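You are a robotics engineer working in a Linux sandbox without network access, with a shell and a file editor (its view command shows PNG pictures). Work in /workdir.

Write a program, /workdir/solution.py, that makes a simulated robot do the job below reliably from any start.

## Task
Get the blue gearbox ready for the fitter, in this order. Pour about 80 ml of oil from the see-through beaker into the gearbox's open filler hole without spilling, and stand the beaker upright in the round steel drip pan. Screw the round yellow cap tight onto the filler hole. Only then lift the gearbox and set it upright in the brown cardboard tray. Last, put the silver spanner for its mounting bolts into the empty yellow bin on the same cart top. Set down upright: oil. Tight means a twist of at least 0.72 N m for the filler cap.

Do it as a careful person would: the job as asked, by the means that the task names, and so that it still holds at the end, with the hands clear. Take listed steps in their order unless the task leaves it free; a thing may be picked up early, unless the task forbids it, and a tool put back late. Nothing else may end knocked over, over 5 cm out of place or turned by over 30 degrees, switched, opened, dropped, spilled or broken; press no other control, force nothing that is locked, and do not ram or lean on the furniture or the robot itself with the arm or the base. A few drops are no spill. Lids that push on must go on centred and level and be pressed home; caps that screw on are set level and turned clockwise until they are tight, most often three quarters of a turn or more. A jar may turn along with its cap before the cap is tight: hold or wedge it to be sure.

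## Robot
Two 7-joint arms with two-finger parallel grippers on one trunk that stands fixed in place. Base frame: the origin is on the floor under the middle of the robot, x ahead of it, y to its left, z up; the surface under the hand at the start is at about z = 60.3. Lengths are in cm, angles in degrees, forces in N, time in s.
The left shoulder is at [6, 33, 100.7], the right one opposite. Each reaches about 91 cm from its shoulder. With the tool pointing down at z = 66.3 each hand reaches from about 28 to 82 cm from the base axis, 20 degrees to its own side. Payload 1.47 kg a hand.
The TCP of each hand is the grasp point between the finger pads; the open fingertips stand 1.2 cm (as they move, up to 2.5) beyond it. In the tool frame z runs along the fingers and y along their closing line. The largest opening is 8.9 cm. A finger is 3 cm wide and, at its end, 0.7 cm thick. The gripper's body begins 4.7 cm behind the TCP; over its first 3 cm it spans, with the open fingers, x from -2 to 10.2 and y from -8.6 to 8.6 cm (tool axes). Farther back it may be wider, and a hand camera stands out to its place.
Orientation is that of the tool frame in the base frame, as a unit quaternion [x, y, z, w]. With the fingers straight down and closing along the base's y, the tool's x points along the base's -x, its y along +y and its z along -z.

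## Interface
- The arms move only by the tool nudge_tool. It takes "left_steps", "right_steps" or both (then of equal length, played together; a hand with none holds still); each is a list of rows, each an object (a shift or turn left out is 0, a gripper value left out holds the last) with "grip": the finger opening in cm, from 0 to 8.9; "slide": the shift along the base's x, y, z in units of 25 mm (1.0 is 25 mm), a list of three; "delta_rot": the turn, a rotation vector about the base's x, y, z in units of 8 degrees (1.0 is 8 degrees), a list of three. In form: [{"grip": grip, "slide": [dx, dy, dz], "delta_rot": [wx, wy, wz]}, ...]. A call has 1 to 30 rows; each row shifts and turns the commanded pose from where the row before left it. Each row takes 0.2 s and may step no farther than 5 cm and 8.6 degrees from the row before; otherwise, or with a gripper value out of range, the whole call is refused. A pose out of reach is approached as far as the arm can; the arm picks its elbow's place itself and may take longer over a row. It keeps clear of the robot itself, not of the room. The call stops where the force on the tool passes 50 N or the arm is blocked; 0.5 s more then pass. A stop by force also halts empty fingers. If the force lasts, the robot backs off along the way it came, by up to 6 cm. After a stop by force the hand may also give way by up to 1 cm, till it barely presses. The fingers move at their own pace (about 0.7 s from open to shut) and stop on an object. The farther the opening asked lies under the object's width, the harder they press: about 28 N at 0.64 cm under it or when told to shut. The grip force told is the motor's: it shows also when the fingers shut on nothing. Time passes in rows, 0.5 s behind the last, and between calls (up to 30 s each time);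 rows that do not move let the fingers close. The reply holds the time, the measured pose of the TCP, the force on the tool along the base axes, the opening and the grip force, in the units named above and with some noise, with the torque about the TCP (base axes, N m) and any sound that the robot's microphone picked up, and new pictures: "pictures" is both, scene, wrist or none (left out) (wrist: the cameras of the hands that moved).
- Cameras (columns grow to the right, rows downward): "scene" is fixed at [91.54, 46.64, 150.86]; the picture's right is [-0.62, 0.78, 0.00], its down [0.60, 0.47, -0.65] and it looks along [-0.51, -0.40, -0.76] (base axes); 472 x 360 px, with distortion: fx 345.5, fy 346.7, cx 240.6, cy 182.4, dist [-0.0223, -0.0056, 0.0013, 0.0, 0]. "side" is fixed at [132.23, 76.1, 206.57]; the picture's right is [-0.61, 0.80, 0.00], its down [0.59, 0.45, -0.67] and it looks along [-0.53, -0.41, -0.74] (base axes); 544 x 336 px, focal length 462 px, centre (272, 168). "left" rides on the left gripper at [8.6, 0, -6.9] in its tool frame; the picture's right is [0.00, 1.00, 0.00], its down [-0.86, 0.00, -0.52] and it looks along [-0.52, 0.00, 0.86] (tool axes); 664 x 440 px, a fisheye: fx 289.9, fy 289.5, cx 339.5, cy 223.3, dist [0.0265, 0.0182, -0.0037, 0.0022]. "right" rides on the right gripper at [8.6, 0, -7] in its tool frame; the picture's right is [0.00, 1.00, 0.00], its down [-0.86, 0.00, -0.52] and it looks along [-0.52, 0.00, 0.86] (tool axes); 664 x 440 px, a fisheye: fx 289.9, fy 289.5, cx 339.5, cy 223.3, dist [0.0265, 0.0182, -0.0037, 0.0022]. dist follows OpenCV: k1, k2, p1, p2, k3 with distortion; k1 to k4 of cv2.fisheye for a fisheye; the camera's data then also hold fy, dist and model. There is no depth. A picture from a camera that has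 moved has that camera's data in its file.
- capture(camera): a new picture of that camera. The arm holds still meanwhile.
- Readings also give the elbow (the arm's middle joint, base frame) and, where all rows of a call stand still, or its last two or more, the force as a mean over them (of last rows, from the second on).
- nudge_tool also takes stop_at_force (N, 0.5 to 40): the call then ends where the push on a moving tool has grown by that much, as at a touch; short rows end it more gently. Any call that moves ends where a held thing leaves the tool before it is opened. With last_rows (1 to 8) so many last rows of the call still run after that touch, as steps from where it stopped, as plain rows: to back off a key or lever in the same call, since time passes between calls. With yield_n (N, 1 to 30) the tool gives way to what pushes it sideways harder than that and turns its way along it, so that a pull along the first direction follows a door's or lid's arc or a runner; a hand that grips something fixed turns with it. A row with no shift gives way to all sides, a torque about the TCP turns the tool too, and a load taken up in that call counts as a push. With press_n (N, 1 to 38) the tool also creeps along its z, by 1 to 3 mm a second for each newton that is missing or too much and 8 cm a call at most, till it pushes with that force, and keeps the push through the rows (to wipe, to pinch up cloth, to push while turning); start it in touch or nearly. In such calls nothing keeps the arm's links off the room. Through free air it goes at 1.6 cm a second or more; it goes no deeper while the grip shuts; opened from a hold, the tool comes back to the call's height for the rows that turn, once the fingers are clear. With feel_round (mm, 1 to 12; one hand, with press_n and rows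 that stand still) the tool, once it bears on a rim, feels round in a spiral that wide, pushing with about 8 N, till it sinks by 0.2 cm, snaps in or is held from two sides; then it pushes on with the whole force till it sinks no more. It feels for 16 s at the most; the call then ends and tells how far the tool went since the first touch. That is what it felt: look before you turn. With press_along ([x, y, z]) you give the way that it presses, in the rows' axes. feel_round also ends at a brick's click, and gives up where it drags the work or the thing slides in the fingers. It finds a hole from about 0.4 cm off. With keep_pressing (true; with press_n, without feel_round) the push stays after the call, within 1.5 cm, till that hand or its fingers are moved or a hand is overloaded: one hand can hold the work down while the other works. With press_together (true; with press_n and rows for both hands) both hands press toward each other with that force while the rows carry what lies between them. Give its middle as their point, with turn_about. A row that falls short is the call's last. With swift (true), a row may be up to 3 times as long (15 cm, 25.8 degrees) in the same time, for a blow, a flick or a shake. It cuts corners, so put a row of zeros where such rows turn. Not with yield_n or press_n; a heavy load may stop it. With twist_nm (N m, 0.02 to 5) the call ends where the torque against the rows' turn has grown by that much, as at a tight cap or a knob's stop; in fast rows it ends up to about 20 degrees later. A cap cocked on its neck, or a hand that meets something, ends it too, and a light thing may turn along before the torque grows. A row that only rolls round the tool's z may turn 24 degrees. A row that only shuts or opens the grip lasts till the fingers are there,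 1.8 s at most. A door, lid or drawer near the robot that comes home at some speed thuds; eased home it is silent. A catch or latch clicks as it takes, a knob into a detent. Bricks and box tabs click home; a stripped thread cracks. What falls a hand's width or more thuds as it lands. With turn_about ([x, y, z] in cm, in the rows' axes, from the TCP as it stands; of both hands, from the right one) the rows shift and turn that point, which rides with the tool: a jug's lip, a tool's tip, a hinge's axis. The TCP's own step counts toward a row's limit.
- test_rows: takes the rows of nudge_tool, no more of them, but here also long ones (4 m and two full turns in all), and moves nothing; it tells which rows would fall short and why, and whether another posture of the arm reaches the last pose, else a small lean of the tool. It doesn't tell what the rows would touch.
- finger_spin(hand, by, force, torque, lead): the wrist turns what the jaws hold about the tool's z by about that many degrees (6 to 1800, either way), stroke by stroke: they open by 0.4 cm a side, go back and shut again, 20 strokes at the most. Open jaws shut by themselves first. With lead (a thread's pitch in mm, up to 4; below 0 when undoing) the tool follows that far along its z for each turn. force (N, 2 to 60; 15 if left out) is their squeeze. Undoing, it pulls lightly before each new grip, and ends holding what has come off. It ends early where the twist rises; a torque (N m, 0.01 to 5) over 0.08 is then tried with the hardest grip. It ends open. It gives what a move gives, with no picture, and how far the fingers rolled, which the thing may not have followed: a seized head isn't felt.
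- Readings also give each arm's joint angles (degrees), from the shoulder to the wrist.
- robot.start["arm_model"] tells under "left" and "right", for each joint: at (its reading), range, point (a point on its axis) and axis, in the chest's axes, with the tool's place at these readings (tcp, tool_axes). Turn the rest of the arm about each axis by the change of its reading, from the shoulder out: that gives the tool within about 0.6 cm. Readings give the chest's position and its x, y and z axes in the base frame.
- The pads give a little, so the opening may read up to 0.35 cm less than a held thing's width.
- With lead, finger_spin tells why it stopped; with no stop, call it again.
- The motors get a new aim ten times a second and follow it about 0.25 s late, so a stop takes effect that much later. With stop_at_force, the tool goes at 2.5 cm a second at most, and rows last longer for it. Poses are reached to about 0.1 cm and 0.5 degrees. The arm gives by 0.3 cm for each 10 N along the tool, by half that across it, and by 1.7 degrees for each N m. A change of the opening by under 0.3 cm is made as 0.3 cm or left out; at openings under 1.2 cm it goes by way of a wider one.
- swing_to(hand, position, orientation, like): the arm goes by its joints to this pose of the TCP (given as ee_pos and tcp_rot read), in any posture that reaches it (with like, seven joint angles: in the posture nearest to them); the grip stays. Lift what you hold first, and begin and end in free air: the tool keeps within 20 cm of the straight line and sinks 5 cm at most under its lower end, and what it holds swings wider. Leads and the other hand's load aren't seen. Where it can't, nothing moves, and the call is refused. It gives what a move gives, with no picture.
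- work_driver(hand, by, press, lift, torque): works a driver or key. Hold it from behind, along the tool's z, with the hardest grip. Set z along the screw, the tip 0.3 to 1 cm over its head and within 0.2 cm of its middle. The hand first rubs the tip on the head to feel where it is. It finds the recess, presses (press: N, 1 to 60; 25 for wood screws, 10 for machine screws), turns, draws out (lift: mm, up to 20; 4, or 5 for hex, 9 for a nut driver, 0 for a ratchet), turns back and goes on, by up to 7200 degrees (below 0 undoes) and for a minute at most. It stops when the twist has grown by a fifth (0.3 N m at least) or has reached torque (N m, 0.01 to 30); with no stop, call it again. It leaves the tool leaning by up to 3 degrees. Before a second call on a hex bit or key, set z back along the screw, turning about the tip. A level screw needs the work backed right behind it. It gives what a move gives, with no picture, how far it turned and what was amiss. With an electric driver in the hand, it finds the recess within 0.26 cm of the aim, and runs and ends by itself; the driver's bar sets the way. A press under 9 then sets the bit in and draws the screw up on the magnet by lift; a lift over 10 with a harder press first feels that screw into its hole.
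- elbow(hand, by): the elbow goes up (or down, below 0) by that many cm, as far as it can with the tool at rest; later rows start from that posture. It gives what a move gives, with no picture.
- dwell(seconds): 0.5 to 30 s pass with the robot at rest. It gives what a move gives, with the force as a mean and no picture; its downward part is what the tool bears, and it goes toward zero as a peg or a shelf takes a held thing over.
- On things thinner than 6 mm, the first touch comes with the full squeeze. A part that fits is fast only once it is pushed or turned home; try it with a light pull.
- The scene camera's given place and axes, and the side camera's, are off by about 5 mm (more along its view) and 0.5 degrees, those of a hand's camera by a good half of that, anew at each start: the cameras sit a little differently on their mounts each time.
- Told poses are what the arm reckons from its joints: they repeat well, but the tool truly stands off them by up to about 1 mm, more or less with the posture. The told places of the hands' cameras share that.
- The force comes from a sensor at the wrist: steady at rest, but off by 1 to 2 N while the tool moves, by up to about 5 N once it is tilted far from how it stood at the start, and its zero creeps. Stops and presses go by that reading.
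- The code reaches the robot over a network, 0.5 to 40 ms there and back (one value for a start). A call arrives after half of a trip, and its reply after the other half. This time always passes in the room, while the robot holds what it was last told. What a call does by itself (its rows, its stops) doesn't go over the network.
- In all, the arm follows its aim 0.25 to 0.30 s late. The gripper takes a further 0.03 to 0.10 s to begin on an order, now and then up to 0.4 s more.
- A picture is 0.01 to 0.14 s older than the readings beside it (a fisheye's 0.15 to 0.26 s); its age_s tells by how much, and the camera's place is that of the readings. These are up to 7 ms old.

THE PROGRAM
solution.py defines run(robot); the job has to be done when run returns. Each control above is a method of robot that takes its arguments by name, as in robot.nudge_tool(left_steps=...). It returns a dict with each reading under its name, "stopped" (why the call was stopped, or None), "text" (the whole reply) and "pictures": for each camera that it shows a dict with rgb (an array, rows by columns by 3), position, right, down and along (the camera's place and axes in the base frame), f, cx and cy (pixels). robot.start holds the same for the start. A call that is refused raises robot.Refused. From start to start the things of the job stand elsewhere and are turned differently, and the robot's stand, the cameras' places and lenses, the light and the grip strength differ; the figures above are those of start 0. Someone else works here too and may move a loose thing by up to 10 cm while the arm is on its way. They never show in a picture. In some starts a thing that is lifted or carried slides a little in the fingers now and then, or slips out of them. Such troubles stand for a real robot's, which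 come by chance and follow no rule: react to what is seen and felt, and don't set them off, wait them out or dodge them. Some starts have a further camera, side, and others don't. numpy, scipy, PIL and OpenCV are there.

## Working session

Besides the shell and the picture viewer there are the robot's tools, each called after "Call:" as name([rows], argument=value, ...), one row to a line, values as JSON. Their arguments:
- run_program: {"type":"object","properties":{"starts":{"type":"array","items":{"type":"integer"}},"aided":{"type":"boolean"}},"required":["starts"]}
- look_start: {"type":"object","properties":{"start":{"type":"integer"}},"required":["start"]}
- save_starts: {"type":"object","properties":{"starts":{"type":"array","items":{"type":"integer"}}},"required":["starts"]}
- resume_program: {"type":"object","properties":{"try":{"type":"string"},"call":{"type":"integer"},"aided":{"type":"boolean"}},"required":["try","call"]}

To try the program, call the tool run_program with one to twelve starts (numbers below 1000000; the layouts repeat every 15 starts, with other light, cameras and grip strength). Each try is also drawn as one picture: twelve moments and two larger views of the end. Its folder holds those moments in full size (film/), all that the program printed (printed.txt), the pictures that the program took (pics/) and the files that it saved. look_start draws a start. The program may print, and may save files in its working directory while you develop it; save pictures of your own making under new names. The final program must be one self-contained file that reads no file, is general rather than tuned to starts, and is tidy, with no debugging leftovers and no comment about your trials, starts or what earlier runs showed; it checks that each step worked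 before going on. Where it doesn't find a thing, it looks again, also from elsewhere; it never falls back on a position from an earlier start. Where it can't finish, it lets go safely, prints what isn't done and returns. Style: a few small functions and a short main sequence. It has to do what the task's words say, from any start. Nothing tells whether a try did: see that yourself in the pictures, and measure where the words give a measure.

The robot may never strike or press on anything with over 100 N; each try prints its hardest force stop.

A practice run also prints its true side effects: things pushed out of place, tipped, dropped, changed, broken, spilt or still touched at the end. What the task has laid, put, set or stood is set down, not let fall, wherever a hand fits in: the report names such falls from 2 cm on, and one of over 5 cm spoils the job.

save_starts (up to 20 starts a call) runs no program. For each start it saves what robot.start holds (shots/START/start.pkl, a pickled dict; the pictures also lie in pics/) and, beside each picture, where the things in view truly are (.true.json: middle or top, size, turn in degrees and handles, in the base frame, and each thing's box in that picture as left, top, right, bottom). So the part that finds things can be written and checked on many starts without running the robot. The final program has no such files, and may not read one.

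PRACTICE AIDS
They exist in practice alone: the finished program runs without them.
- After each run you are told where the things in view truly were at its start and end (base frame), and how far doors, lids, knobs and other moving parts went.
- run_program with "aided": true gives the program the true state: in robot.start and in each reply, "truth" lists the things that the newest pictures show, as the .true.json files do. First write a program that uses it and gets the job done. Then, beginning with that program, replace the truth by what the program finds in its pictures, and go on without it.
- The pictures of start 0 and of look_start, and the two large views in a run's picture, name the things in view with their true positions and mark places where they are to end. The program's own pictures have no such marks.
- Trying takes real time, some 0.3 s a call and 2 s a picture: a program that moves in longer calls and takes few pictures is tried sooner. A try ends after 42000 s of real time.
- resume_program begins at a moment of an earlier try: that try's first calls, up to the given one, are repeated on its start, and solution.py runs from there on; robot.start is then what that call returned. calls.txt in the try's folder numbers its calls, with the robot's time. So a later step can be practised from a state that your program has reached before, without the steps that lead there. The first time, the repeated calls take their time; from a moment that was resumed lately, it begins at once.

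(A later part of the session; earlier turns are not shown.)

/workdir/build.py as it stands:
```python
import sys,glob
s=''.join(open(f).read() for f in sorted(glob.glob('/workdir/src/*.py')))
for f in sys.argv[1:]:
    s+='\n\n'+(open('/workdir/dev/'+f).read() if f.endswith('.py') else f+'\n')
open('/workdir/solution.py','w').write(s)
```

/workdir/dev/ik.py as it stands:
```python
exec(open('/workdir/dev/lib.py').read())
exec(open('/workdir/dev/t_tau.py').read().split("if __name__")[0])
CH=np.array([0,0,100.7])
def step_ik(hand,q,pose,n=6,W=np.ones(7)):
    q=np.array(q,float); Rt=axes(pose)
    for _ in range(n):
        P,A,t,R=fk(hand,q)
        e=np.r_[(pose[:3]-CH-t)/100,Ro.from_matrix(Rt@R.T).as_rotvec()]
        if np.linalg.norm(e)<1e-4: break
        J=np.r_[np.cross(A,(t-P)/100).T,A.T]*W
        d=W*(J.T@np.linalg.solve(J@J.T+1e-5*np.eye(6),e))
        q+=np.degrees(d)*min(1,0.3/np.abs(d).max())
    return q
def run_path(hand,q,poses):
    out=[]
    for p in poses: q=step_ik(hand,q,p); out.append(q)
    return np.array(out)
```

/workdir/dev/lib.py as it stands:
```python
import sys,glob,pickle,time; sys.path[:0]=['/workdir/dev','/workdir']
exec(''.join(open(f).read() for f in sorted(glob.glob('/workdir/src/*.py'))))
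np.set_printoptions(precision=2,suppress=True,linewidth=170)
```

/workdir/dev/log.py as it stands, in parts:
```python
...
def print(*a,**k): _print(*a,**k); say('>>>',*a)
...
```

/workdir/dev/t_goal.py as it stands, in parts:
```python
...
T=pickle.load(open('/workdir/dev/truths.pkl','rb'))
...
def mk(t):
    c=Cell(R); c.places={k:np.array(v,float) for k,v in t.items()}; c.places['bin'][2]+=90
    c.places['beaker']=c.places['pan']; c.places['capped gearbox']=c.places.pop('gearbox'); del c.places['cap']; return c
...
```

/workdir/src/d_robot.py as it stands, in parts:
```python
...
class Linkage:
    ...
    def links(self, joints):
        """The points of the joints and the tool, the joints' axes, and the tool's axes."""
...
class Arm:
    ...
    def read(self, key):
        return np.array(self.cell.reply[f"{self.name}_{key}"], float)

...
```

View /workdir/v/a.png

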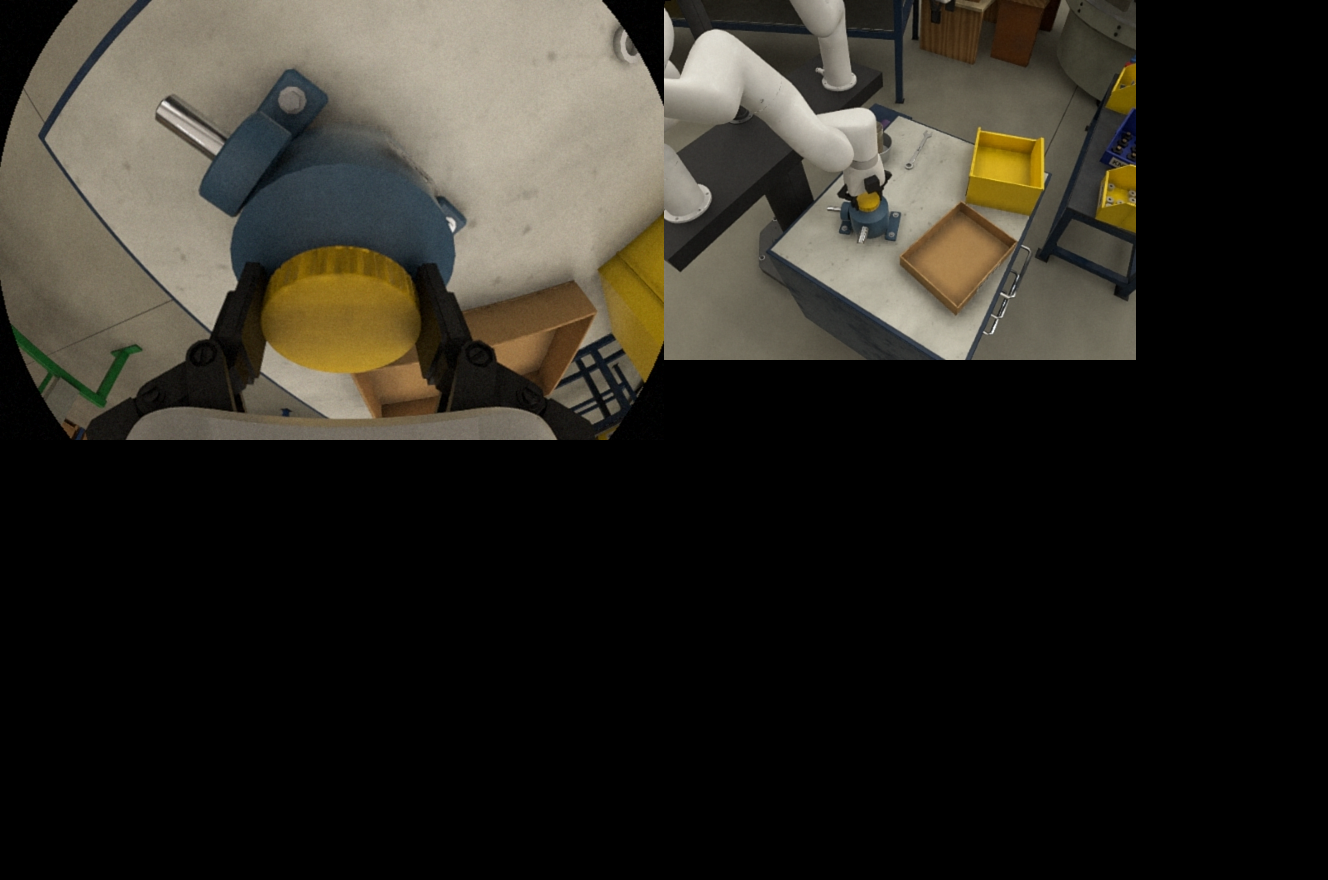

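```bash
cd /workdir; cat > /tmp/t.py <<'EOF'
exec(open('/workdir/dev/lib.py').read())
exec(open('/workdir/dev/t_goal.py').read().split("if __name__")[0])
np.set_printoptions(precision=1)
c=mk(T[0])
for name,q in (('blocked',[79.3,56.1,0.3,125.5,64.4,-50.5,-30.0]),('before',[53,55,28,125,64,-68,-48]),('s9',[63,55,15,112,93,-45,-24]),('s13',[53,49,30,122,83,-59,-22])):
    p,w,t=c.left.linkage.links(np.array([q],float)); print(name,p[0,3:].round(1).tolist())
import re,glob
# nearest approach to the base axis in all logs
for f in sorted(glob.glob('/workdir/runs/021*/log.txt')):
    best=[]
    for l in open(f):
        for h,q in re.findall(r'\| ([LR])\d+ .*? q\[([-\d ]+)\]',l):
            a=c.left if h=='L' else c.right
            p=a.linkage.links(np.array([q.split()],float))[0][0,3:7]
            best.append(np.hypot(p[:,0],p[:,1]))
    print(f.split('/')[-2],np.min(best,0))
EOF
python3 /tmp/t.py
cat > dev/x5.py <<'EOF'
def run(robot):
    r=robot.start
    def show(x): print(x['clock'],x['right_ee_pos'],round(Rotation.from_quat(x['right_tcp_rot']).as_euler('ZYX',degrees=True)[0],1),x['right_force'],x['right_torque'],x['right_gripper_width'],(x['stopped'] or '')[:90],[ (q.get('centre'),q.get('yaw'),q.get('tilt')) for q in x.get('truth') or [] if 'gear' in q['name'] or 'cap' in q['name']])
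    show(robot.capture(camera='right')|r)
    for i in range(14):
        x=robot.nudge_tool(right_steps=[{'delta_rot':[0,0,-2.5/8]}]*2,twist_nm=.25,pictures='wrist'); show(x)
        if x['stopped']: break
EOF
python3 build.py x5.py
```

```text
blocked [[11.0, 6.2, 112.7], [12.1, -0.5, 78.2], [12.1, -0.5, 78.2], [24.0, -3.7, 77.7], [35.1, -6.4, 68.0]]
before [[20.1, 10.2, 113.7], [11.2, -3.4, 82.6], [11.2, -3.4, 82.6], [23.5, -4.2, 81.9], [34.6, -7.0, 72.3]]
s9 [[17.0, 8.4, 113.3], [15.6, -8.7, 82.7], [15.6, -8.7, 82.7], [26.6, -4.8, 78.5], [34.9, -4.1, 66.1]]
s13 [[19.0, 11.4, 116.5], [11.9, -6.7, 87.2], [11.9, -6.7, 87.2], [23.6, -4.4, 84.3], [33.3, -5.0, 72.9]]
021_start0 [13.1 20.1 20.1 23.1]
021_start1 [22.9 12.  12.  24. ]
021_start10 [12.4  6.1  6.1 12.4]
021_start12 [17.7 34.1 34.1 40.6]
021_start13 [11.8 10.4 10.4 22.1]
021_start14 [20.6 25.5 25.5 30.7]
021_start2 [19.7 18.2 18.2 28.2]
021_start3 [21.8 17.8 17.8 29.2]
021_start5 [10.7 14.  14.  20.5]
021_start6 [22.3 35.1 35.1 41.4]
021_start7 [23.1 19.2 19.2 28.7]
021_start9 [ 6.3 16.6 16.6 25. ]
```

Call:
resume_program(try="021_start1", call=127, aided=true)

```text
start 1: the program ran to its end; ended at 247 s after 15 calls; force stops 0; side effects: gearbox/cap is still touched; picture: runs/024_start1/film.png
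truly, at the start (base frame, cm): oil beaker middle [42.4, 8.6, 66.3], turned -176.0 degrees; worm gearbox middle [43.1, -7.4, 66.2], turned 175.0 degrees; wash beaker top [30.4, 19.0, 60.7], turned -90.0 degrees; kit tray top [72.9, -2.5, 60.7], turned 76.0 degrees; spanner middle [42.5, 29.0, 60.7], turned 97.0 degrees; parts bin middle [72.4, 31.7, 66.8], turned -163.0 degrees; filler cap middle [51.4, -23.0, 61.1], turned -90.0 degrees
truly, at the end (base frame, cm): oil beaker middle [30.1, 19.0, 66.7], turned 161.0 degrees; worm gearbox middle [42.7, -7.2, 66.2], turned 167.0 degrees; wash beaker top [30.4, 19.0, 60.7], turned -90.0 degrees; kit tray top [72.9, -2.5, 60.7], turned 76.0 degrees; spanner middle [42.5, 29.0, 60.7], turned 97.0 degrees; parts bin middle [72.4, 31.7, 66.8], turned -163.0 degrees; filler cap middle [45.3, -5.0, 71.7], turned 107.0 degrees; kit tray middle [72.9, -2.5, 62.8], turned 76.0 degrees; cleaning pan middle [30.4, 19.0, 63.3], turned -90.0 degrees; tool cart first drawer middle [66.2, 7.0, 47.5], slid to 0.0 (shut 0.0, open 46.0)
truly, parts that move: tool cart first drawer slides from 0 (shut) to 460 (open) mm: 0 at the start, 0 to 0 on the way, 0 at the end
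232.1 [45.28, -4.89, 72.81] 175.6 [-0.1, -0.1, 0.3] [0.01, -0.02, 0.0] 6.35  [([43.2, -7.4, 66.2], 175.0, 0), ([45.4, -4.9, 71.7], 176.0, 0)]
233.1 [45.29, -4.88, 72.8] 170.8 [-0.1, 0.4, -0.1] [0.02, 0.0, 0.05] 6.35  [([43.2, -7.4, 66.2], 175.0, 0), ([45.4, -4.9, 71.7], 171.0, 0)]
234.1 [45.29, -4.86, 72.8] 165.6 [0.3, 0.0, 0.1] [0.02, 0.01, 0.05] 6.35  [([43.2, -7.4, 66.2], 175.0, 0), ([45.4, -4.9, 71.7], 166.0, 0)]
235.1 [45.29, -4.85, 72.79] 160.7 [0.1, 0.5, 0.0] [0.01, 0.01, 0.06] 6.35  [([43.2, -7.4, 66.2], 175.0, 0), ([45.4, -4.9, 71.7], 161.0, 0)]
236.1 [45.29, -4.84, 72.79] 155.6 [2.3, 1.3, 0.2] [0.0, 0.0, 0.07] 6.35  [([43.2, -7.4, 66.2], 175.0, 0), ([45.4, -4.9, 71.7], 156.0, 0)]
237.1 [45.27, -4.84, 72.77] 150.7 [2.4, 1.8, 0.0] [-0.02, 0.06, 0.07] 6.35  [([43.2, -7.4, 66.2], 175.0, 0), ([45.4, -4.9, 71.7], 151.0, 0)]
238.0 [45.27, -4.83, 72.77] 145.7 [2.8, 1.4, 0.1] [0.0, 0.04, 0.07] 6.35  [([43.2, -7.4, 66.2], 175.0, 0), ([45.4, -4.9, 71.7], 146.0, 0)]
239.0 [45.28, -4.83, 72.76] 140.8 [2.8, 2.2, 0.0] [0.02, 0.03, 0.07] 6.35  [([43.2, -7.4, 66.2], 175.0, 0), ([45.4, -4.9, 71.7], 141.0, 0)]
240.0 [45.29, -4.82, 72.76] 136.0 [3.1, 2.0, -0.2] [0.02, 0.02, 0.07] 6.35  [([43.2, -7.4, 66.2], 175.0, 0), ([45.4, -4.9, 71.7], 136.0, 0)]
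241.0 [45.3, -4.81, 72.75] 130.5 [3.1, 2.6, 0.1] [0.06, -0.06, 0.05] 6.35  [([43.2, -7.4, 66.2], 175.0, 0), ([45.4, -4.9, 71.7], 131.0, 0)]
241.9 [45.3, -4.81, 72.75] 125.6 [3.4, 2.0, -0.1] [0.13, -0.18, 0.07] 6.35  [([43.2, -7.4, 66.2], 175.0, 0), ([45.4, -4.9, 71.7], 126.0, 0)]
242.9 [45.31, -4.81, 72.75] 120.8 [3.1, 2.0, 0.1] [0.15, -0.21, 0.21] 6.35  [([43.2, -7.4, 66.2], 175.0, 0), ([45.4, -4.9, 71.7], 121.0, 0)]
243.9 [45.26, -4.86, 72.74] 116.2 [1.9, 0.0, -0.2] [0.16, -0.27, 0.3] 6.35  [([43.0, -7.4, 66.2], 174.0, 0), ([45.3, -5.0, 71.7], 117.0, 0)]
245.7 [45.18, -4.92, 72.74] 111.3 [-0.8, -0.9, -0.1] [0.15, -0.37, 0.31] 6.35  [([42.9, -7.4, 66.2], 171.0, 0), ([45.2, -5.0, 71.7], 112.0, 0)]
246.7 [45.21, -4.87, 72.74] 106.1 [-0.2, -0.1, -4.9] [-0.04, -0.36, 0.31] 6.35  [([42.7, -7.2, 66.2], 167.0, 0), ([45.3, -5.0, 71.7], 107.0, 0)]
```

```bash
cd /workdir; cat runs/024_start1/printed.txt
```

```text
232.1 [45.28, -4.89, 72.81] 175.6 [-0.1, -0.1, 0.3] [0.01, -0.02, 0.0] 6.35  [([43.2, -7.4, 66.2], 175.0, 0), ([45.4, -4.9, 71.7], 176.0, 0)]
233.1 [45.29, -4.88, 72.8] 170.8 [-0.1, 0.4, -0.1] [0.02, 0.0, 0.05] 6.35  [([43.2, -7.4, 66.2], 175.0, 0), ([45.4, -4.9, 71.7], 171.0, 0)]
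234.1 [45.29, -4.86, 72.8] 165.6 [0.3, 0.0, 0.1] [0.02, 0.01, 0.05] 6.35  [([43.2, -7.4, 66.2], 175.0, 0), ([45.4, -4.9, 71.7], 166.0, 0)]
235.1 [45.29, -4.85, 72.79] 160.7 [0.1, 0.5, 0.0] [0.01, 0.01, 0.06] 6.35  [([43.2, -7.4, 66.2], 175.0, 0), ([45.4, -4.9, 71.7], 161.0, 0)]
236.1 [45.29, -4.84, 72.79] 155.6 [2.3, 1.3, 0.2] [0.0, 0.0, 0.07] 6.35  [([43.2, -7.4, 66.2], 175.0, 0), ([45.4, -4.9, 71.7], 156.0, 0)]
237.1 [45.27, -4.84, 72.77] 150.7 [2.4, 1.8, 0.0] [-0.02, 0.06, 0.07] 6.35  [([43.2, -7.4, 66.2], 175.0, 0), ([45.4, -4.9, 71.7], 151.0, 0)]
238.0 [45.27, -4.83, 72.77] 145.7 [2.8, 1.4, 0.1] [0.0, 0.04, 0.07] 6.35  [([43.2, -7.4, 66.2], 175.0, 0), ([45.4, -4.9, 71.7], 146.0, 0)]
239.0 [45.28, -4.83, 72.76] 140.8 [2.8, 2.2, 0.0] [0.02, 0.03, 0.07] 6.35  [([43.2, -7.4, 66.2], 175.0, 0), ([45.4, -4.9, 71.7], 141.0, 0)]
240.0 [45.29, -4.82, 72.76] 136.0 [3.1, 2.0, -0.2] [0.02, 0.02, 0.07] 6.35  [([43.2, -7.4, 66.2], 175.0, 0), ([45.4, -4.9, 71.7], 136.0, 0)]
241.0 [45.3, -4.81, 72.75] 130.5 [3.1, 2.6, 0.1] [0.06, -0.06, 0.05] 6.35  [([43.2, -7.4, 66.2], 175.0, 0), ([45.4, -4.9, 71.7], 131.0, 0)]
241.9 [45.3, -4.81, 72.75] 125.6 [3.4, 2.0, -0.1] [0.13, -0.18, 0.07] 6.35  [([43.2, -7.4, 66.2], 175.0, 0), ([45.4, -4.9, 71.7], 126.0, 0)]
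242.9 [45.31, -4.81, 72.75] 120.8 [3.1, 2.0, 0.1] [0.15, -0.21, 0.21] 6.35  [([43.2, -7.4, 66.2], 175.0, 0), ([45.4, -4.9, 71.7], 121.0, 0)]
243.9 [45.26, -4.86, 72.74] 116.2 [1.9, 0.0, -0.2] [0.16, -0.27, 0.3] 6.35  [([43.0, -7.4, 66.2], 174.0, 0), ([45.3, -5.0, 71.7], 117.0, 0)]
245.7 [45.18, -4.92, 72.74] 111.3 [-0.8, -0.9, -0.1] [0.15, -0.37, 0.31] 6.35  [([42.9, -7.4, 66.2], 171.0, 0), ([45.2, -5.0, 71.7], 112.0, 0)]
246.7 [45.21, -4.87, 72.74] 106.1 [-0.2, -0.1, -4.9] [-0.04, -0.36, 0.31] 6.35  [([42.7, -7.2, 66.2], 167.0, 0), ([45.3, -5.0, 71.7], 107.0, 0)]
```

```bash
cd /workdir && ls && ls dev && wc -l src/* && cat build.py && cat src/a_head.py src/b_vision.py
```

```text
build.py
dev
mont.py
pics
runs
shots
solution.py
src
start0
v
base.py
base2.py
c1.py
cam.py
capviews.pkl
carry.pkl
data.py
e1.py
e2.py
e3.py
e4.py
e5.py
e6.py
e7.py
ed.py
fix0.npy
geo.py
ik.py
lg.sh
lib.py
log.py
m1.py
m2.py
m3.py
m4.py
mounts.pkl
oilviews.pkl
p1.py
p2.py
show.py
show2.py
src_squeeze
t_bad.py
t_bk.py
t_cal.py
t_cal2.py
t_cap.py
t_cap2.py
t_carry.py
t_delta.py
t_dim.py
t_err.py
t_err2.py
t_fit.py
t_goal.py
t_ik.py
t_oil.py
t_oil2.py
t_oil3.py
t_plan.py
t_rim.py
t_share.py
t_sq.py
t_survey.py
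t_swivel.py
t_tau.py
truths.pkl
x1.py
x2.py
x3.py
x4.py
x5.py
  112 src/a_head.py
  195 src/b_vision.py
   55 src/c_room.py
  230 src/d_robot.py
   91 src/e_look.py
  156 src/f_oil.py
  114 src/g_cap.py
  195 src/h_carry.py
   51 src/i_spanner.py
   43 src/j_main.py
 1242 total
import sys,glob
s=''.join(open(f).read() for f in sorted(glob.glob('/workdir/src/*.py')))
for f in sys.argv[1:]:
    s+='\n\n'+(open('/workdir/dev/'+f).read() if f.endswith('.py') else f+'\n')
open('/workdir/solution.py','w').write(s)
"""Fill, cap and pack a gearbox, then put its spanner away.

Lengths are in cm, angles in degrees, forces in N. A thing's place is (x, y, yaw); a hand's pose is
(x, y, z, yaw, tilt, roll). Things are found by their outlines in the hand cameras' pictures.
"""
import cv2
import numpy as np
from scipy.ndimage import gaussian_filter, map_coordinates
from scipy.optimize import brentq, least_squares
from scipy.spatial.distance import cdist
from scipy.spatial.transform import Rotation

TABLE = 60.3
FLOOR = 0.4                  # of the pan, the tray and the bin, above the table
NECK_TOP, CAP_TOP = TABLE + 11.76, TABLE + 12.2
HOLE_RADIUS, BODY_RADIUS, CAP_RADIUS = 2.33, 5.57, 3.15
BEAKER_HEIGHT, RIM_RADIUS = 12.0, 3.565
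OPEN = 8.9
CRUISE = TABLE + 26          # hands travel at this height
FLAT = 35                    # a hand that tilts by more may come into line with the forearm
SHOULDER_TORQUE = 48.5       # N m
GENTLE = 0.5                 # the pace with a load


class Failed(Exception):
    """A step did not work."""


def require(condition, complaint):
    if not condition:
        raise Failed(complaint)


# ---------------------------------------------------------------- geometry

def stack(*columns):
    return np.stack(np.broadcast_arrays(*columns), -1).astype(float)


def grid(*axes):
    """All combinations of the axes' values, as one flat array per axis."""
    return [a.ravel() for a in np.meshgrid(*axes, indexing="ij")]


def wrap(angle):
    return (angle + 180) % 360 - 180


def ramp(value, low, high):
    return np.clip((value - low) / (high - low), 0, 1)


def frame(yaw, tilt=0.0, roll=0.0):
    """Tool axes: camera side facing `yaw`, fingers leaning that way by `tilt`, then rolled about that way."""
    angles = stack(yaw, roll, np.negative(tilt))
    matrices = Rotation.from_euler("ZXY", angles.reshape(-1, 3), degrees=True).as_matrix() * [1, -1, -1]
    return matrices.reshape(angles.shape + (3,))


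def axes(pose):
    return frame(pose[..., 3], pose[..., 4], pose[..., 5])


def turn(yaw):
    return frame(yaw) * [1, -1, -1]


def ahead(yaw, distance, z=0.0):
    return stack(distance * np.cos(np.radians(yaw)), distance * np.sin(np.radians(yaw)), z)


def at(place, z):
    return stack(place[..., 0], place[..., 1], z)


def aim(point, yaw, tilt=0.0, roll=0.0, offset=(0, 0, 0)):
    """The hand pose that brings the tool-frame point `offset` to `point`."""
    position = point - (frame(yaw, tilt, roll) @ np.array(offset, float)[..., None])[..., 0]
    return stack(*np.moveaxis(position, -1, 0), yaw, tilt, roll)


def shifted(pose, by):
    return pose + stack(*np.moveaxis(np.array(by, float), -1, 0), 0, 0, 0)


def raised(pose, height):
    return shifted(pose, stack(0, 0, height))


def cruising(pose):
    return raised(pose, np.maximum(CRUISE - pose[..., 2], 0))


def beside(pose, place, lift=0.0):
    """A hand pose given in a thing's own axes, in the base frame."""
    position = (turn(place[..., 2]) @ pose[..., :3, None])[..., 0] + at(place, lift)
    return aim(position, pose[..., 3] + place[..., 2], pose[..., 4], pose[..., 5])


def backed_off(pose, distance):
    return shifted(pose, -distance * axes(pose)[..., 2])


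def wrist(pose):
    return backed_off(pose, 24.7)[..., :3]


def carried(shape, pose):
    """Tool-frame points in the base frame."""
    return pose[..., None, :3] + shape @ np.swapaxes(axes(pose), -1, -2)


# ---------------------------------------------------------------- what things look like

def ring(radius, z, x=0.0, y=0.0, count=24):
    """A level circle as (point, tangent) pairs; array arguments give several circles."""
    angles = np.linspace(0, 360, count, endpoint=False)
    points = stack(x, y, z)[..., None, :] + ahead(angles, np.asarray(radius)[..., None])
    return np.stack(np.broadcast_arrays(points, ahead(angles + 90, 1)), -2)


def lines(z, *corners, step=1.0):
    """A level polyline and its mirror image across the x axis, as (point, tangent) pairs."""
    pairs = []
    for a, b in zip(corners, corners[1:]):
        a, b = np.append(a, z), np.append(b, z)
        count = max(1, round(np.linalg.norm(b - a) / step))
        pairs += [(a + (b - a) * (i + 0.5) / count, (b - a) / np.linalg.norm(b - a)) for i in range(count)]
    return np.concatenate([pairs, np.array(pairs) * [1, -1, 1]])


def oblong(z, x, y, step):
    return lines(z, (-x, 0), (-x, y), (x, y), (x, 0), step=step)


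SHOULDER = ring(BODY_RADIUS, TABLE + 8.38, count=36)
HOLE = ring(HOLE_RADIUS, NECK_TOP, count=36)
FITTINGS = [lines(TABLE + 1, (5.4, 5), (8.4, 5), (8.4, 2.8)), lines(TABLE + 1, (-5.4, 5), (-8.4, 5), (-8.4, 0)),
            lines(TABLE + 5.5, (8.6, 0.65), (12.6, 0.65), (12.6, 0), step=0.7),
            lines(TABLE + 5.7, (6.5, 1), (11, 1), (11, 0), step=0.7) @ turn(90).T]
PAINT = [("blue", 1, ring(4.4, TABLE + 9.2, count=8)), ("blue", 0.5, ring(0.8, TABLE + 7, x=7, count=4))]

# name: (the turn after which it looks alike, outlines, [(colour, weight, where)])
LOOKS = {
    "gearbox": (360, [SHOULDER, HOLE, *FITTINGS], PAINT),
    "capped gearbox": (360, [SHOULDER, ring(CAP_RADIUS, CAP_TOP, count=36), *FITTINGS], PAINT),
    "cap": (0, [ring(CAP_RADIUS, TABLE + 1.5, count=48), ring(CAP_RADIUS, TABLE)],
            [("yellow", 1, ring(2, TABLE + 0.8, count=8)), ("yellow", -1, ring(4.6, TABLE + 0.8, count=8))]),
    "beaker": (0, [ring(RIM_RADIUS, TABLE + BEAKER_HEIGHT, count=60), ring(3.17, TABLE)],
               [("tan", 0.5, ring(1.5, TABLE + 3, count=6)), ("tan", 0.3, ring(1.5, TABLE + 9, count=6)),
                ("brown", -0.5, ring(5.5, TABLE + 3, count=6))]),
    "pan": (0, [ring(6.15, TABLE + 6, count=48), ring(5.45, TABLE + 0.3)], [("grey", 0.3, ring(3, TABLE + 2))]),
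    "tray": (180, [oblong(TABLE + 4.8, 12.75, 9.8, 1.3)],
             [("brown", 1, oblong(TABLE + 4.8, 11, 8, 5)), ("brown", -0.5, oblong(TABLE + 4.8, 15, 12, 6))]),
    "bin": (360, [lines(TABLE + 13, (-8.3, 9.6), (13.3, 9.6), (13.3, 0), step=1.3),
                  lines(TABLE + 7.4, (-13.4, 9.5), (-13.4, 0), step=1.3)],
            [("yellow", 1, oblong(TABLE + 11, 11, 8, 5))]),
    "spanner": (360, [ring(1.45, TABLE + 0.6, x=-8.93, count=16), ring(0.8, TABLE + 0.6, x=-8.93, count=10),
                      lines(TABLE + 0.6, (-7.2, 0.56), (6.3, 0.56), step=1.1),
                      lines(TABLE + 0.6, (6.6, 0.56), (8, 1.5), (10.35, 1.45), step=0.6),
                      lines(TABLE + 0.6, (10.35, 0.74), (8.78, 0.74), (8.78, 0), step=0.6)],
                [("grey", 0.6, lines(TABLE + 0.6, (-7, 0), (8, 0), step=2)),
                 ("grey", 0.6, lines(TABLE + 0.6, (-6, 1.6), (6, 1.6), step=3))]),
}


# ---------------------------------------------------------------- seeing

class View:
    """A hand camera's picture, white-balanced on the gripper's body at its lower edge."""

    def __init__(self, picture, mount):
        self.camera, self.mount = picture, mount
        rgb = cv2.GaussianBlur(picture["rgb"].astype(np.float32), (0, 0), 0.8) + 4
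        column = int(picture["cx"])
        white = np.median(rgb[-15:-2, column - 60:column + 60], (0, 1))
        r, g, b = np.moveaxis(np.log(rgb / white), -1, 0)
        self.image = np.dstack([(r + g + b) / 3, (r + g) / 2 - b, r - g])    # light, yellowness, redness

    def pixels(self, points, mount=None):
        """Where points show; `mount` is the camera's shift and turn from its nominal place."""
        c, mount = self.camera, self.mount if mount is None else mount
        local = (points - c["position"]) @ np.array([c["right"], c["down"], c["along"]]).T - mount[:3]
        local = local @ Rotation.from_rotvec(mount[3:], degrees=True).as_matrix()
        across = np.hypot(local[..., 0], local[..., 1]) + 1e-9
        angle = np.arctan2(across, local[..., 2])
        scale = angle * np.polyval([*c["dist"][::-1], 1], angle ** 2) / across
        return local[..., :2] * scale[..., None] * [c["f"], c["fy"]] + [c["cx"] - 0.5, c["cy"] - 0.5]

    def trace(self, outline, mount=None):
        """An outline's pixels and its normals there (outward for a ring)."""
        pixels = self.pixels(outline[..., 0, :], mount)
        normals = (self.pixels(outline[..., 0, :] + 0.05 * outline[..., 1, :], mount) - pixels) @ [[0, 1], [-1, 0]]
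        return pixels, normals / (np.linalg.norm(normals, axis=-1, keepdims=True) + 1e-9)

    def sample(self, pixels):
        return np.stack([map_coordinates(self.image[..., i], [pixels[..., 1], pixels[..., 0]], order=1, cval=np.nan)
                         for i in range(3)], -1)

    def contrast(self, outline):
        """How the picture changes across each point of an outline."""
        pixels, normals = self.trace(outline)
        return np.nan_to_num(self.sample(pixels + normals) - self.sample(pixels - normals))


def colours(image):
    """How well each pixel fits each colour, from 0 to 1."""
    light, yellowness, redness = np.moveaxis(image, -1, 0)
    yellow = ramp(yellowness - 2 * redness, 0.35, 0.65)
    return {"yellow": yellow,
            "brown": ramp(redness, 0.08, 0.16) * (1 - yellow),
            "tan": ramp(yellowness, 0.0, 0.15) * (1 - yellow),
            "blue": ramp(-yellowness - redness, 0.3, 0.55) * ramp(light, -2.0, -1.5),
            "grey": ramp(abs(yellowness) + abs(redness), 0.45, 0.25) * ramp(light, -1.2, -0.7)}


def level_maps(views, xs, ys, z):
    """Colours and edge directions (as doubled angles) in the plane at height z, over all views."""
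    plane = stack(xs[:, None], ys, z)
    maps, total = {}, 0
    for view in views:
        smooth = cv2.GaussianBlur(view.image, (0, 0), 20 / max(view.camera["position"][2] - z, 10))
        image = cv2.remap(smooth, view.pixels(plane).astype(np.float32), None, cv2.INTER_LINEAR,
                          borderValue=(np.nan,) * 3)
        along_x, along_y = np.gradient(image, axis=(0, 1))
        slope = np.nan_to_num(along_x + 1j * along_y)
        layers = dict(colours(image), edge=(slope ** 2).sum(-1) / ((abs(slope) ** 2).sum(-1) + 0.025 ** 2))
        trust = (image[..., 0] > -3) * (30 / np.linalg.norm(plane - view.camera["position"], axis=-1)) ** 4
        total = total + trust
        for key, layer in layers.items():
            maps[key] = maps.get(key, 0) + np.nan_to_num(layer) * trust
    return {key: gaussian_filter(layer / (total + 0.02), 1.0)[::2, ::2].astype(layers[key].dtype)
            for key, layer in maps.items()}


def search(views, name, low, high, lift):
    """The few places between the corners `low` and `high` at which a thing's looks fit best, with their scores."""
    period, outlines, patches = LOOKS[name]
    cell, border = 0.4, 50
    xs, ys = (np.arange(a - border * cell, b + border * cell, cell / 2) for a, b in zip(low, high))
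    outline = np.concatenate(outlines)
    terms = [("edge", point, -complex(way[0], -way[1]) ** 2 / len(outline)) for point, way in outline]
    terms += [(colour, point, weight / len(where) / 2) for colour, weight, where in patches for point in where[:, 0]]
    maps = {z: level_maps(views, xs, ys, z + lift) for z in {point[2] for _, point, _ in terms}}

    def score_map(yaw):
        spin, total = complex(*ahead(yaw, 1)[:2]), 0
        for key, (x, y, z), weight in terms:
            offset = complex(x, y) * spin / cell
            i, j = round(offset.real), round(offset.imag)
            layer = maps[z][key][border + i:i - border, border + j:j - border]
            total = total + (layer * (weight / spin ** 2 if key == "edge" else weight)).real
        return total

    yaws = np.arange(0, max(period, 1), 4)
    scores = np.array([score_map(yaw) for yaw in yaws])
    for _ in range(4):
        k, i, j = np.unravel_index(scores.argmax(), scores.shape)
        yield np.array([low[0] + i * cell, low[1] + j * cell, yaws[k]]), scores[k, i, j]
        scores[:, max(i - 25, 0):i + 26, max(j - 25, 0):j + 26] = -1


def nearest_edges(view, outline, mount, reach):
    """For each point of an outline the edge nearby in the picture: its pixel, its normal and its strength."""
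    pixels, normals = view.trace(outline, mount)
    steps = np.arange(-reach - 1, reach + 1.01, 0.2)
    profile = view.sample(pixels[:, None] + steps[:, None] * normals[:, None])
    contrast = np.nan_to_num(np.linalg.norm(profile[:, 8:] - profile[:, :-8], axis=-1))
    steps, peaks = steps[5:-5], contrast[:, 1:-1]
    peaks = peaks * (peaks >= np.maximum(contrast[:, 2:], contrast[:, :-2]))
    pick = (np.sqrt(peaks) * np.exp(-(steps / reach) ** 2)).argmax(1)
    return pixels + steps[pick, None] * normals, normals, ramp(peaks[np.arange(len(pick)), pick], 0.02, 0.08)


def fit_outline(views, model, guess, spread, reaches=(10, 6, 3, 2)):
    """Fit model(values) -> (outline, camera mount or None) to the edges in the views.

    Gives the values and, for each view, the share of the outline that lies on an edge.
    """
    def misses(values):
        outline, mount = model(values)
        return np.array([((view.pixels(outline[:, 0], mount) - pixels) * normals).sum(1)
                         for view, (pixels, normals, _) in zip(views, found)])

    values = guess = np.array(guess, float)
    for reach in reaches:
        found = [nearest_edges(view, *model(values), reach) for view in views]
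        strength = np.array([edges[2] for edges in found])
        values = least_squares(lambda v: np.r_[(misses(v) * strength).ravel(), (v - guess) / spread],
                               values, loss="cauchy", f_scale=reach / 3, max_nfev=15).x
    return values, ((abs(misses(values)) < 1.5) * strength).mean(1)


def refine(views, name, place, lift=0.0):
    """A thing's exact place near a guess, and the share of its outline that shows there in the best view."""
    outline = np.concatenate(LOOKS[name][1])
    place, shares = fit_outline(views, lambda p: (outline @ turn(p[2]).T + [at(p, lift), np.zeros(3)], None),
                                place, [2, 2, 10])
    return place, shares.max()


def find(views, name, low, high, lift=0.0):
    """A thing's place between the corners `low` and `high`, and how sure that is."""
    fits = [(*refine(views, name, place, lift), score) for place, score in search(views, name, low, high, lift)]
    return max(((place, share + score) for place, share, score in fits), key=lambda fit: fit[1])
```

```bash
cd /workdir && cat src/c_room.py src/d_robot.py
```

```text
# ---------------------------------------------------------------- room to move

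# upright solids: (x, y, half length, half width, rounding, height)
HOUSING = [(0, 0, 0, 0, BODY_RADIUS, 8.4), (0, 0, 0, 0, 4.4, 9.4), (0, 0, 0, 0, CAP_RADIUS, 12.3)]
FEET_AND_BOSS = [(0, 0, 8.4, 5, 0, 1.7), (7, 0, 1.3, 2.8, 0, 8.3)]
SHAFTS = [(10, 0, 2.6, 0.65, 0, 6.2), (0, 8, 1, 3, 0, 6.7)]
SOLIDS = {"gearbox": HOUSING + FEET_AND_BOSS + SHAFTS, "capped gearbox": HOUSING + FEET_AND_BOSS + SHAFTS,
          "cap": [(0, 0, 0, 0, CAP_RADIUS, 1.6)], "beaker": [(0, 0, 0, 0, RIM_RADIUS, BEAKER_HEIGHT)],
          "pan": [(0, 0, 0, 0, 6.2, 6)], "tray": [(0, 0, 13, 10, 0, 4.9)], "bin": [(0, 0, 13.6, 10, 0, 13)],
          "spanner": [(0, 0, 10.4, 1.5, 0, 0.8)]}
ROBOT_BEAM = [(0, 0, 16, 50, 0, 14)]
HOLLOW = "tray", "bin"
WALL = 0.7


def fingertip(width):
    """How far the fingers reach beyond the grasp point at this opening."""
    return 2.46 - 0.105 * (width / 2 - 0.95) ** 2


def hand_shape(width):
    """Tool-frame points on the outside of a hand with this opening."""
    finger = [(0, fingertip(width)), (0.7, fingertip(width)), (1.5, 0.3), (0, -1), (1.5, -1.5), (2.5, -3),
              (3.5, -5), (4.3, -6.5), (4.3, -8)]
    half = [(x, width / 2 + y, z) for x in (-1.5, 0, 1.5) for y, z in finger]
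    half += [(x, y, z) for x in (-2, 2.5) for y in (2, 5.4) for z in (-4.7, -8, -12, -16)]
    half += [(x, 1.4, z) for x in (6, 10.5) for z in (-6.3, -9.5)] + [(-5.8, 2.5, z) for z in (-8, -12)]
    half += [(x, y, z) for x, y in ((5, 0), (0, 5), (-5, 0)) for z in (-20, -26)]
    return np.concatenate([half, np.array(half) * [1, -1, 1]])


def clearance(points, solids, place=np.zeros(3), within=False):
    """The least distance of each set of points from a thing's solids or, `within` it, from its wall."""
    x, y, z = np.moveaxis((points - at(place, TABLE)) @ turn(place[2]), -1, 0)

    def beyond(a, b):
        return np.hypot(np.maximum(a, 0), np.maximum(b, 0)) + np.minimum(np.maximum(a, b), 0)

    gaps = []
    for centre_x, centre_y, half_x, half_y, rounding, height in solids:
        level = beyond(abs(x - centre_x) - half_x, abs(y - centre_y) - half_y) - rounding
        gaps.append(beyond(-level - WALL if within else level, z - height).min(-1))
    return np.min(gaps, 0)


def tight(margin):
    """The cost of a margin: it grows beyond any use as the margin vanishes."""
    return 1 / np.maximum(margin, 1e-3)


def cheapest(cost, what):
    require(cost.min() < 20, f"there is no room to {what}")
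    return np.unravel_index(cost.argmin(), cost.shape)


# ---------------------------------------------------------------- the robot

def effort(paths):
    """The rows that it takes, at full pace, to get to each point along paths that are played together."""
    steps = np.diff(paths, axis=1)
    rows = np.maximum(np.linalg.norm(steps[..., :3], axis=-1) / 3, np.linalg.norm(steps[..., 3:], axis=-1) / 5)
    return np.r_[0, np.cumsum(rows.max(0) + 1e-6)]


def rows_along(poses):
    turns = Rotation.from_matrix(axes(poses[1:]) @ np.swapaxes(axes(poses[:-1]), -1, -2)).as_rotvec(degrees=True)
    return [{"slide": (slide / 2.5).tolist(), "delta_rot": (spin / 8).tolist()}
            for slide, spin in zip(np.diff(poses[:, :3], axis=0), turns)]


class Linkage:
    """An arm's seven joints. Its methods work on many postures at once."""

    def __init__(self, model, chest):
        self.points = np.array([*model["point"], model["tcp"]]) + chest
        self.rest, self.ways, self.limits = (np.array(model[key], float) for key in ("at", "axis", "range"))
        self.tool = np.array(model["tool_axes"]).T

    def links(self, joints):
        """The points of the joints and the tool, the joints' axes, and the tool's axes."""
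        spin, points, ways = np.eye(3), [self.points[0] + 0 * joints[:, :3]], []
        for way, link, angle in zip(self.ways, np.diff(self.points, axis=0), (joints - self.rest).T):
            spin = spin @ Rotation.from_rotvec(way * angle[:, None], degrees=True).as_matrix()
            ways.append(spin @ way)
            points.append(points[-1] + spin @ link)
        return np.stack(points, 1), np.stack(ways, 1), spin @ self.tool

    def reach(self, joints, poses, rounds):
        """The postures that come of moving to these poses with the least joint motion, and how far they miss."""
        for _ in range(rounds):
            points, ways, tool = self.links(joints)
            miss = np.c_[(poses[:, :3] - points[:, -1]) / 100,
                         Rotation.from_matrix(axes(poses) @ np.swapaxes(tool, 1, 2)).as_rotvec()]
            effect = np.concatenate([np.cross(ways, points[:, -1:] - points[:, :-1]) / 100, ways], -1)
            step = (effect @ np.linalg.solve(np.swapaxes(effect, 1, 2) @ effect + 1e-4 * np.eye(6), miss[..., None]))[..., 0]
            joints = joints + np.degrees(step) / np.maximum(abs(step).max(1, keepdims=True) / 0.4, 1)
        return joints, 100 * np.linalg.norm(miss, axis=1)

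    def leeway(self, joints):
        return np.minimum(joints - self.limits[:, 0], self.limits[:, 1] - joints).min(1)

    def strength(self, joints):
        """The load that the shoulder can bear at the tool, beside the arm's own weight."""
        points, ways, _ = self.links(joints)
        elbow, wrist, tool = abs(np.cross(points[:, [3, 4, 7]] - points[:, 1:2], ways[:, 1:2])[..., 2]).T / 100
        return (SHOULDER_TORQUE - 37.6 * elbow - 33.9 * wrist) / np.maximum(tool, 0.3) - 6.2


class Arm:
    """One arm with its gripper and camera."""

    def __init__(self, cell, name, side):
        self.cell, self.name, self.side = cell, name, side
        self.shoulder = np.array(cell.reply["chest position"]) + [6, 33 * side, 0]
        self.linkage = Linkage(cell.reply["arm_model"][name], cell.reply["chest position"])
        self.parked = aim(np.array([38, 50 * side, 100]), 0)
        self.mount = np.zeros(6)
        self.taken_from = None       # where the hand took up what it holds

    def read(self, key):
        return np.array(self.cell.reply[f"{self.name}_{key}"], float)

    def bearing(self, pose):
        return np.degrees(np.arctan2(pose[..., 1] - self.shoulder[1], pose[..., 0] - self.shoulder[0]))

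    def unwound(self, pose):
        """The same pose, with its yaw within the wrist's range."""
        return aim(pose[:3], self.bearing(pose) + self.twist(pose), *pose[4:])

    @property
    def pose(self):
        upright = Rotation.from_quat(self.read("tcp_rot")).as_matrix() * [1, -1, -1]
        yaw, roll, dip = Rotation.from_matrix(upright).as_euler("ZXY", degrees=True)
        return self.unwound(np.r_[self.read("ee_pos"), yaw, -dip, roll])

    def spare_reach(self, poses):
        x, y, z = np.moveaxis(((self.shoulder - poses[..., :3])[..., None, :] @ axes(poses))[..., 0, :], -1, 0)
        return 64.9 - np.hypot(z + 24.7, np.hypot(x, y) - 7.6)

    def twist(self, poses):
        """How far the hand faces to the left of the arm's own direction."""
        return wrap(poses[..., 3] - self.bearing(poses))

    def strain(self, poses):
        """The cost of poses for which the arm is nearly stretched, folded or wound up, or its wrist straight."""
        spare = np.array([self.spare_reach(poses), self.spare_reach(cruising(poses))])
        twist = abs(self.twist(poses))
        other_arm = np.linalg.norm((wrist(poses) - self.shoulder * [1, -1, 1])[..., :2], axis=-1)
        return (2 * tight(spare.min(0) - 0.5) + 2 * tight(46 - spare.max(0)) + 15 * tight(160 - twist)
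                + 15 * tight(np.maximum(twist - 7, 4 * (FLAT - poses[..., 4]))) + 4 * tight(other_arm - 21))

    def crosses(self, start, end):
        """Whether a flat hand would pass the arm's own direction, where the wrist can flip over."""
        return (self.twist(start) * self.twist(end) < 0) & (np.minimum(start[..., 4], end[..., 4]) > FLAT)

    def path_to(self, pose):
        """The straight way to a pose, bent where it would pass too far from the shoulder or too near."""
        path = np.linspace(self.pose, self.unwound(pose), 40)
        spare = self.spare_reach(path)
        allowed = np.clip(spare, min(3, spare[0], spare[-1]), max(42, spare[0], spare[-1]))
        return shifted(path, ahead(self.bearing(path), spare - allowed))

    def go(self, pose, pace=1.0):
        self.cell.go({self: pose}, pace)

    def rise(self, pace=1.0):
        if self.pose[2] < CRUISE - 0.5:
            self.go(cruising(self.pose), pace)

    def travel(self, pose, pace=1.0):
        """Go to above a pose, over everything that stands on the cart."""
        self.rise(pace)
        if self.crosses(self.pose, pose):
            bearing = -15 * self.side
            self.go(aim(self.shoulder + ahead(bearing, 55, 3), bearing, self.pose[4]), pace)
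        self.go(cruising(pose), pace)

    def plain_posture(self, poses):
        return stack(-self.side * self.bearing(poses), 10, 0, 110, 0, 55, self.side * self.twist(poses))

    def swing(self, pose, posture=None):
        """Take up a pose with an empty hand, in the arm's plain posture unless another is given."""
        self.rise()
        posture = self.plain_posture(pose) if posture is None else posture
        try:
            self.cell.call("swing_to", hand=self.name, position=pose[:3].tolist(), like=posture.tolist(),
                           orientation=Rotation.from_matrix(axes(pose)).as_quat().tolist())
        except Failed:
            self.go(pose)

    def park(self):
        if np.linalg.norm(self.pose - self.parked) > 3:
            self.swing(self.parked)

    def grip(self, width):
        if abs(self.read("gripper_width") - width) > 0.2:
            self.cell.call("nudge_tool", **{f"{self.name}_steps": [{"grip": float(width)}]})

    def holds(self, width):
        return abs(self.read("gripper_width") - width) < 0.5 and self.read("grasp_force") > 8

    def touch_down(self, depth, force=3):
        """Sink slowly by up to `depth`; tells whether the hand or its load has touched something."""
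        return self.cell.play({self: self.path_to(raised(self.pose, -depth))}, 0.05, stop_at_force=force)

    def take_up(self, width, pace=1.0):
        """Close the fingers on a thing of this width and lift it."""
        self.grip(0)
        require(self.holds(width), "the fingers have not closed on the thing")
        self.taken_from = self.pose
        self.go(raised(self.pose, 2), 0.2)
        self.rise(pace)
        require(self.holds(width), "the thing has slipped out")

    def set_down(self, pose, opening, clear, force=3, slack=2.0):
        """Lower the load to within `slack` of a pose, feeling the way from the height `clear` on, and leave it."""
        self.go(raised(pose, clear), GENTLE)
        touched = self.cell.play({self: self.path_to(raised(pose, 1))}, 0.2, stop_at_force=force + 2)
        require(touched or self.touch_down(2.5, force), "there is nothing to set the load on")
        require(self.pose[2] - pose[2] < slack, "something is in the way of the load")
        self.grip(opening)
        self.taken_from = None
        self.go(raised(self.pose, 5), 0.3)
        self.rise()

    def let_go(self):
        """Put back what the hand has taken up, and open it."""
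        width = self.read("gripper_width")
        if self.taken_from is not None and width > 0.5 and self.holds(width):
            self.travel(self.taken_from, GENTLE)
            self.set_down(self.taken_from, min(width + 2.5, OPEN), clear=8, slack=8)
        self.taken_from = None
        self.grip(min(width + 2.5, OPEN))

    def look(self):
        self.cell.call("dwell", seconds=0.5)
        return View(self.cell.robot.capture(camera=self.name)["pictures"][self.name], self.mount)


class Cell:
    """The robot and what it knows of the things on the cart."""

    def __init__(self, robot):
        self.robot, self.reply = robot, robot.start
        self.arms = self.left, self.right = Arm(self, "left", 1), Arm(self, "right", -1)
        self.places = dict.fromkeys(name for name in LOOKS if name != "capped gearbox")
        self.oil_at_start = None

    def call(self, tool, **arguments):
        try:
            self.reply = getattr(self.robot, tool)(**arguments)
        except self.robot.Refused as refusal:
            raise Failed(f"{tool} was refused: {refusal}") from None

    def play(self, paths, pace, **options):
        """Move hands along their paths together, easing in and out; tells whether the motion was stopped."""
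        rows = effort(np.array(list(paths.values()))) / pace
        calls = int(np.ceil(rows[-1] / 30))
        t = np.linspace(0, 1, int(np.ceil(rows[-1] / calls)) + 1)
        for i in range(calls):
            marks = (i + t * t * (3 - 2 * t)) / calls * rows[-1]
            steps = {f"{arm.name}_steps": rows_along(stack(*(np.interp(marks, rows, column) for column in path.T)))
                     for arm, path in paths.items()}
            self.call("nudge_tool", **steps, **options)
            if self.reply["stopped"]:
                return True
        return False

    def follow(self, paths, pace=1.0, **options):
        require(not self.play(paths, pace, **options), f"a move was stopped: {self.reply['stopped']}")
        for arm, path in paths.items():
            miss = arm.pose - path[-1]
            require(np.linalg.norm(miss[:3]) < 1.2 and abs(wrap(miss[3:])).max() < 3,
                    f"the {arm.name} arm fell short of its aim")

    def go(self, poses, pace=1.0, **options):
        self.follow({arm: arm.path_to(pose) for arm, pose in poses.items()}, pace, **options)

    def room(self, points, skip=()):
        """The least distance of each set of points from the things on the cart and from the robot's beam."""
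        gaps = [np.max([clearance(points, SOLIDS[name], place, within) for within in {False, name in HOLLOW}], 0)
                for name, place in self.places.items() if place is not None and name not in skip]
        return np.min([*gaps, clearance(points, ROBOT_BEAM)], 0)
```

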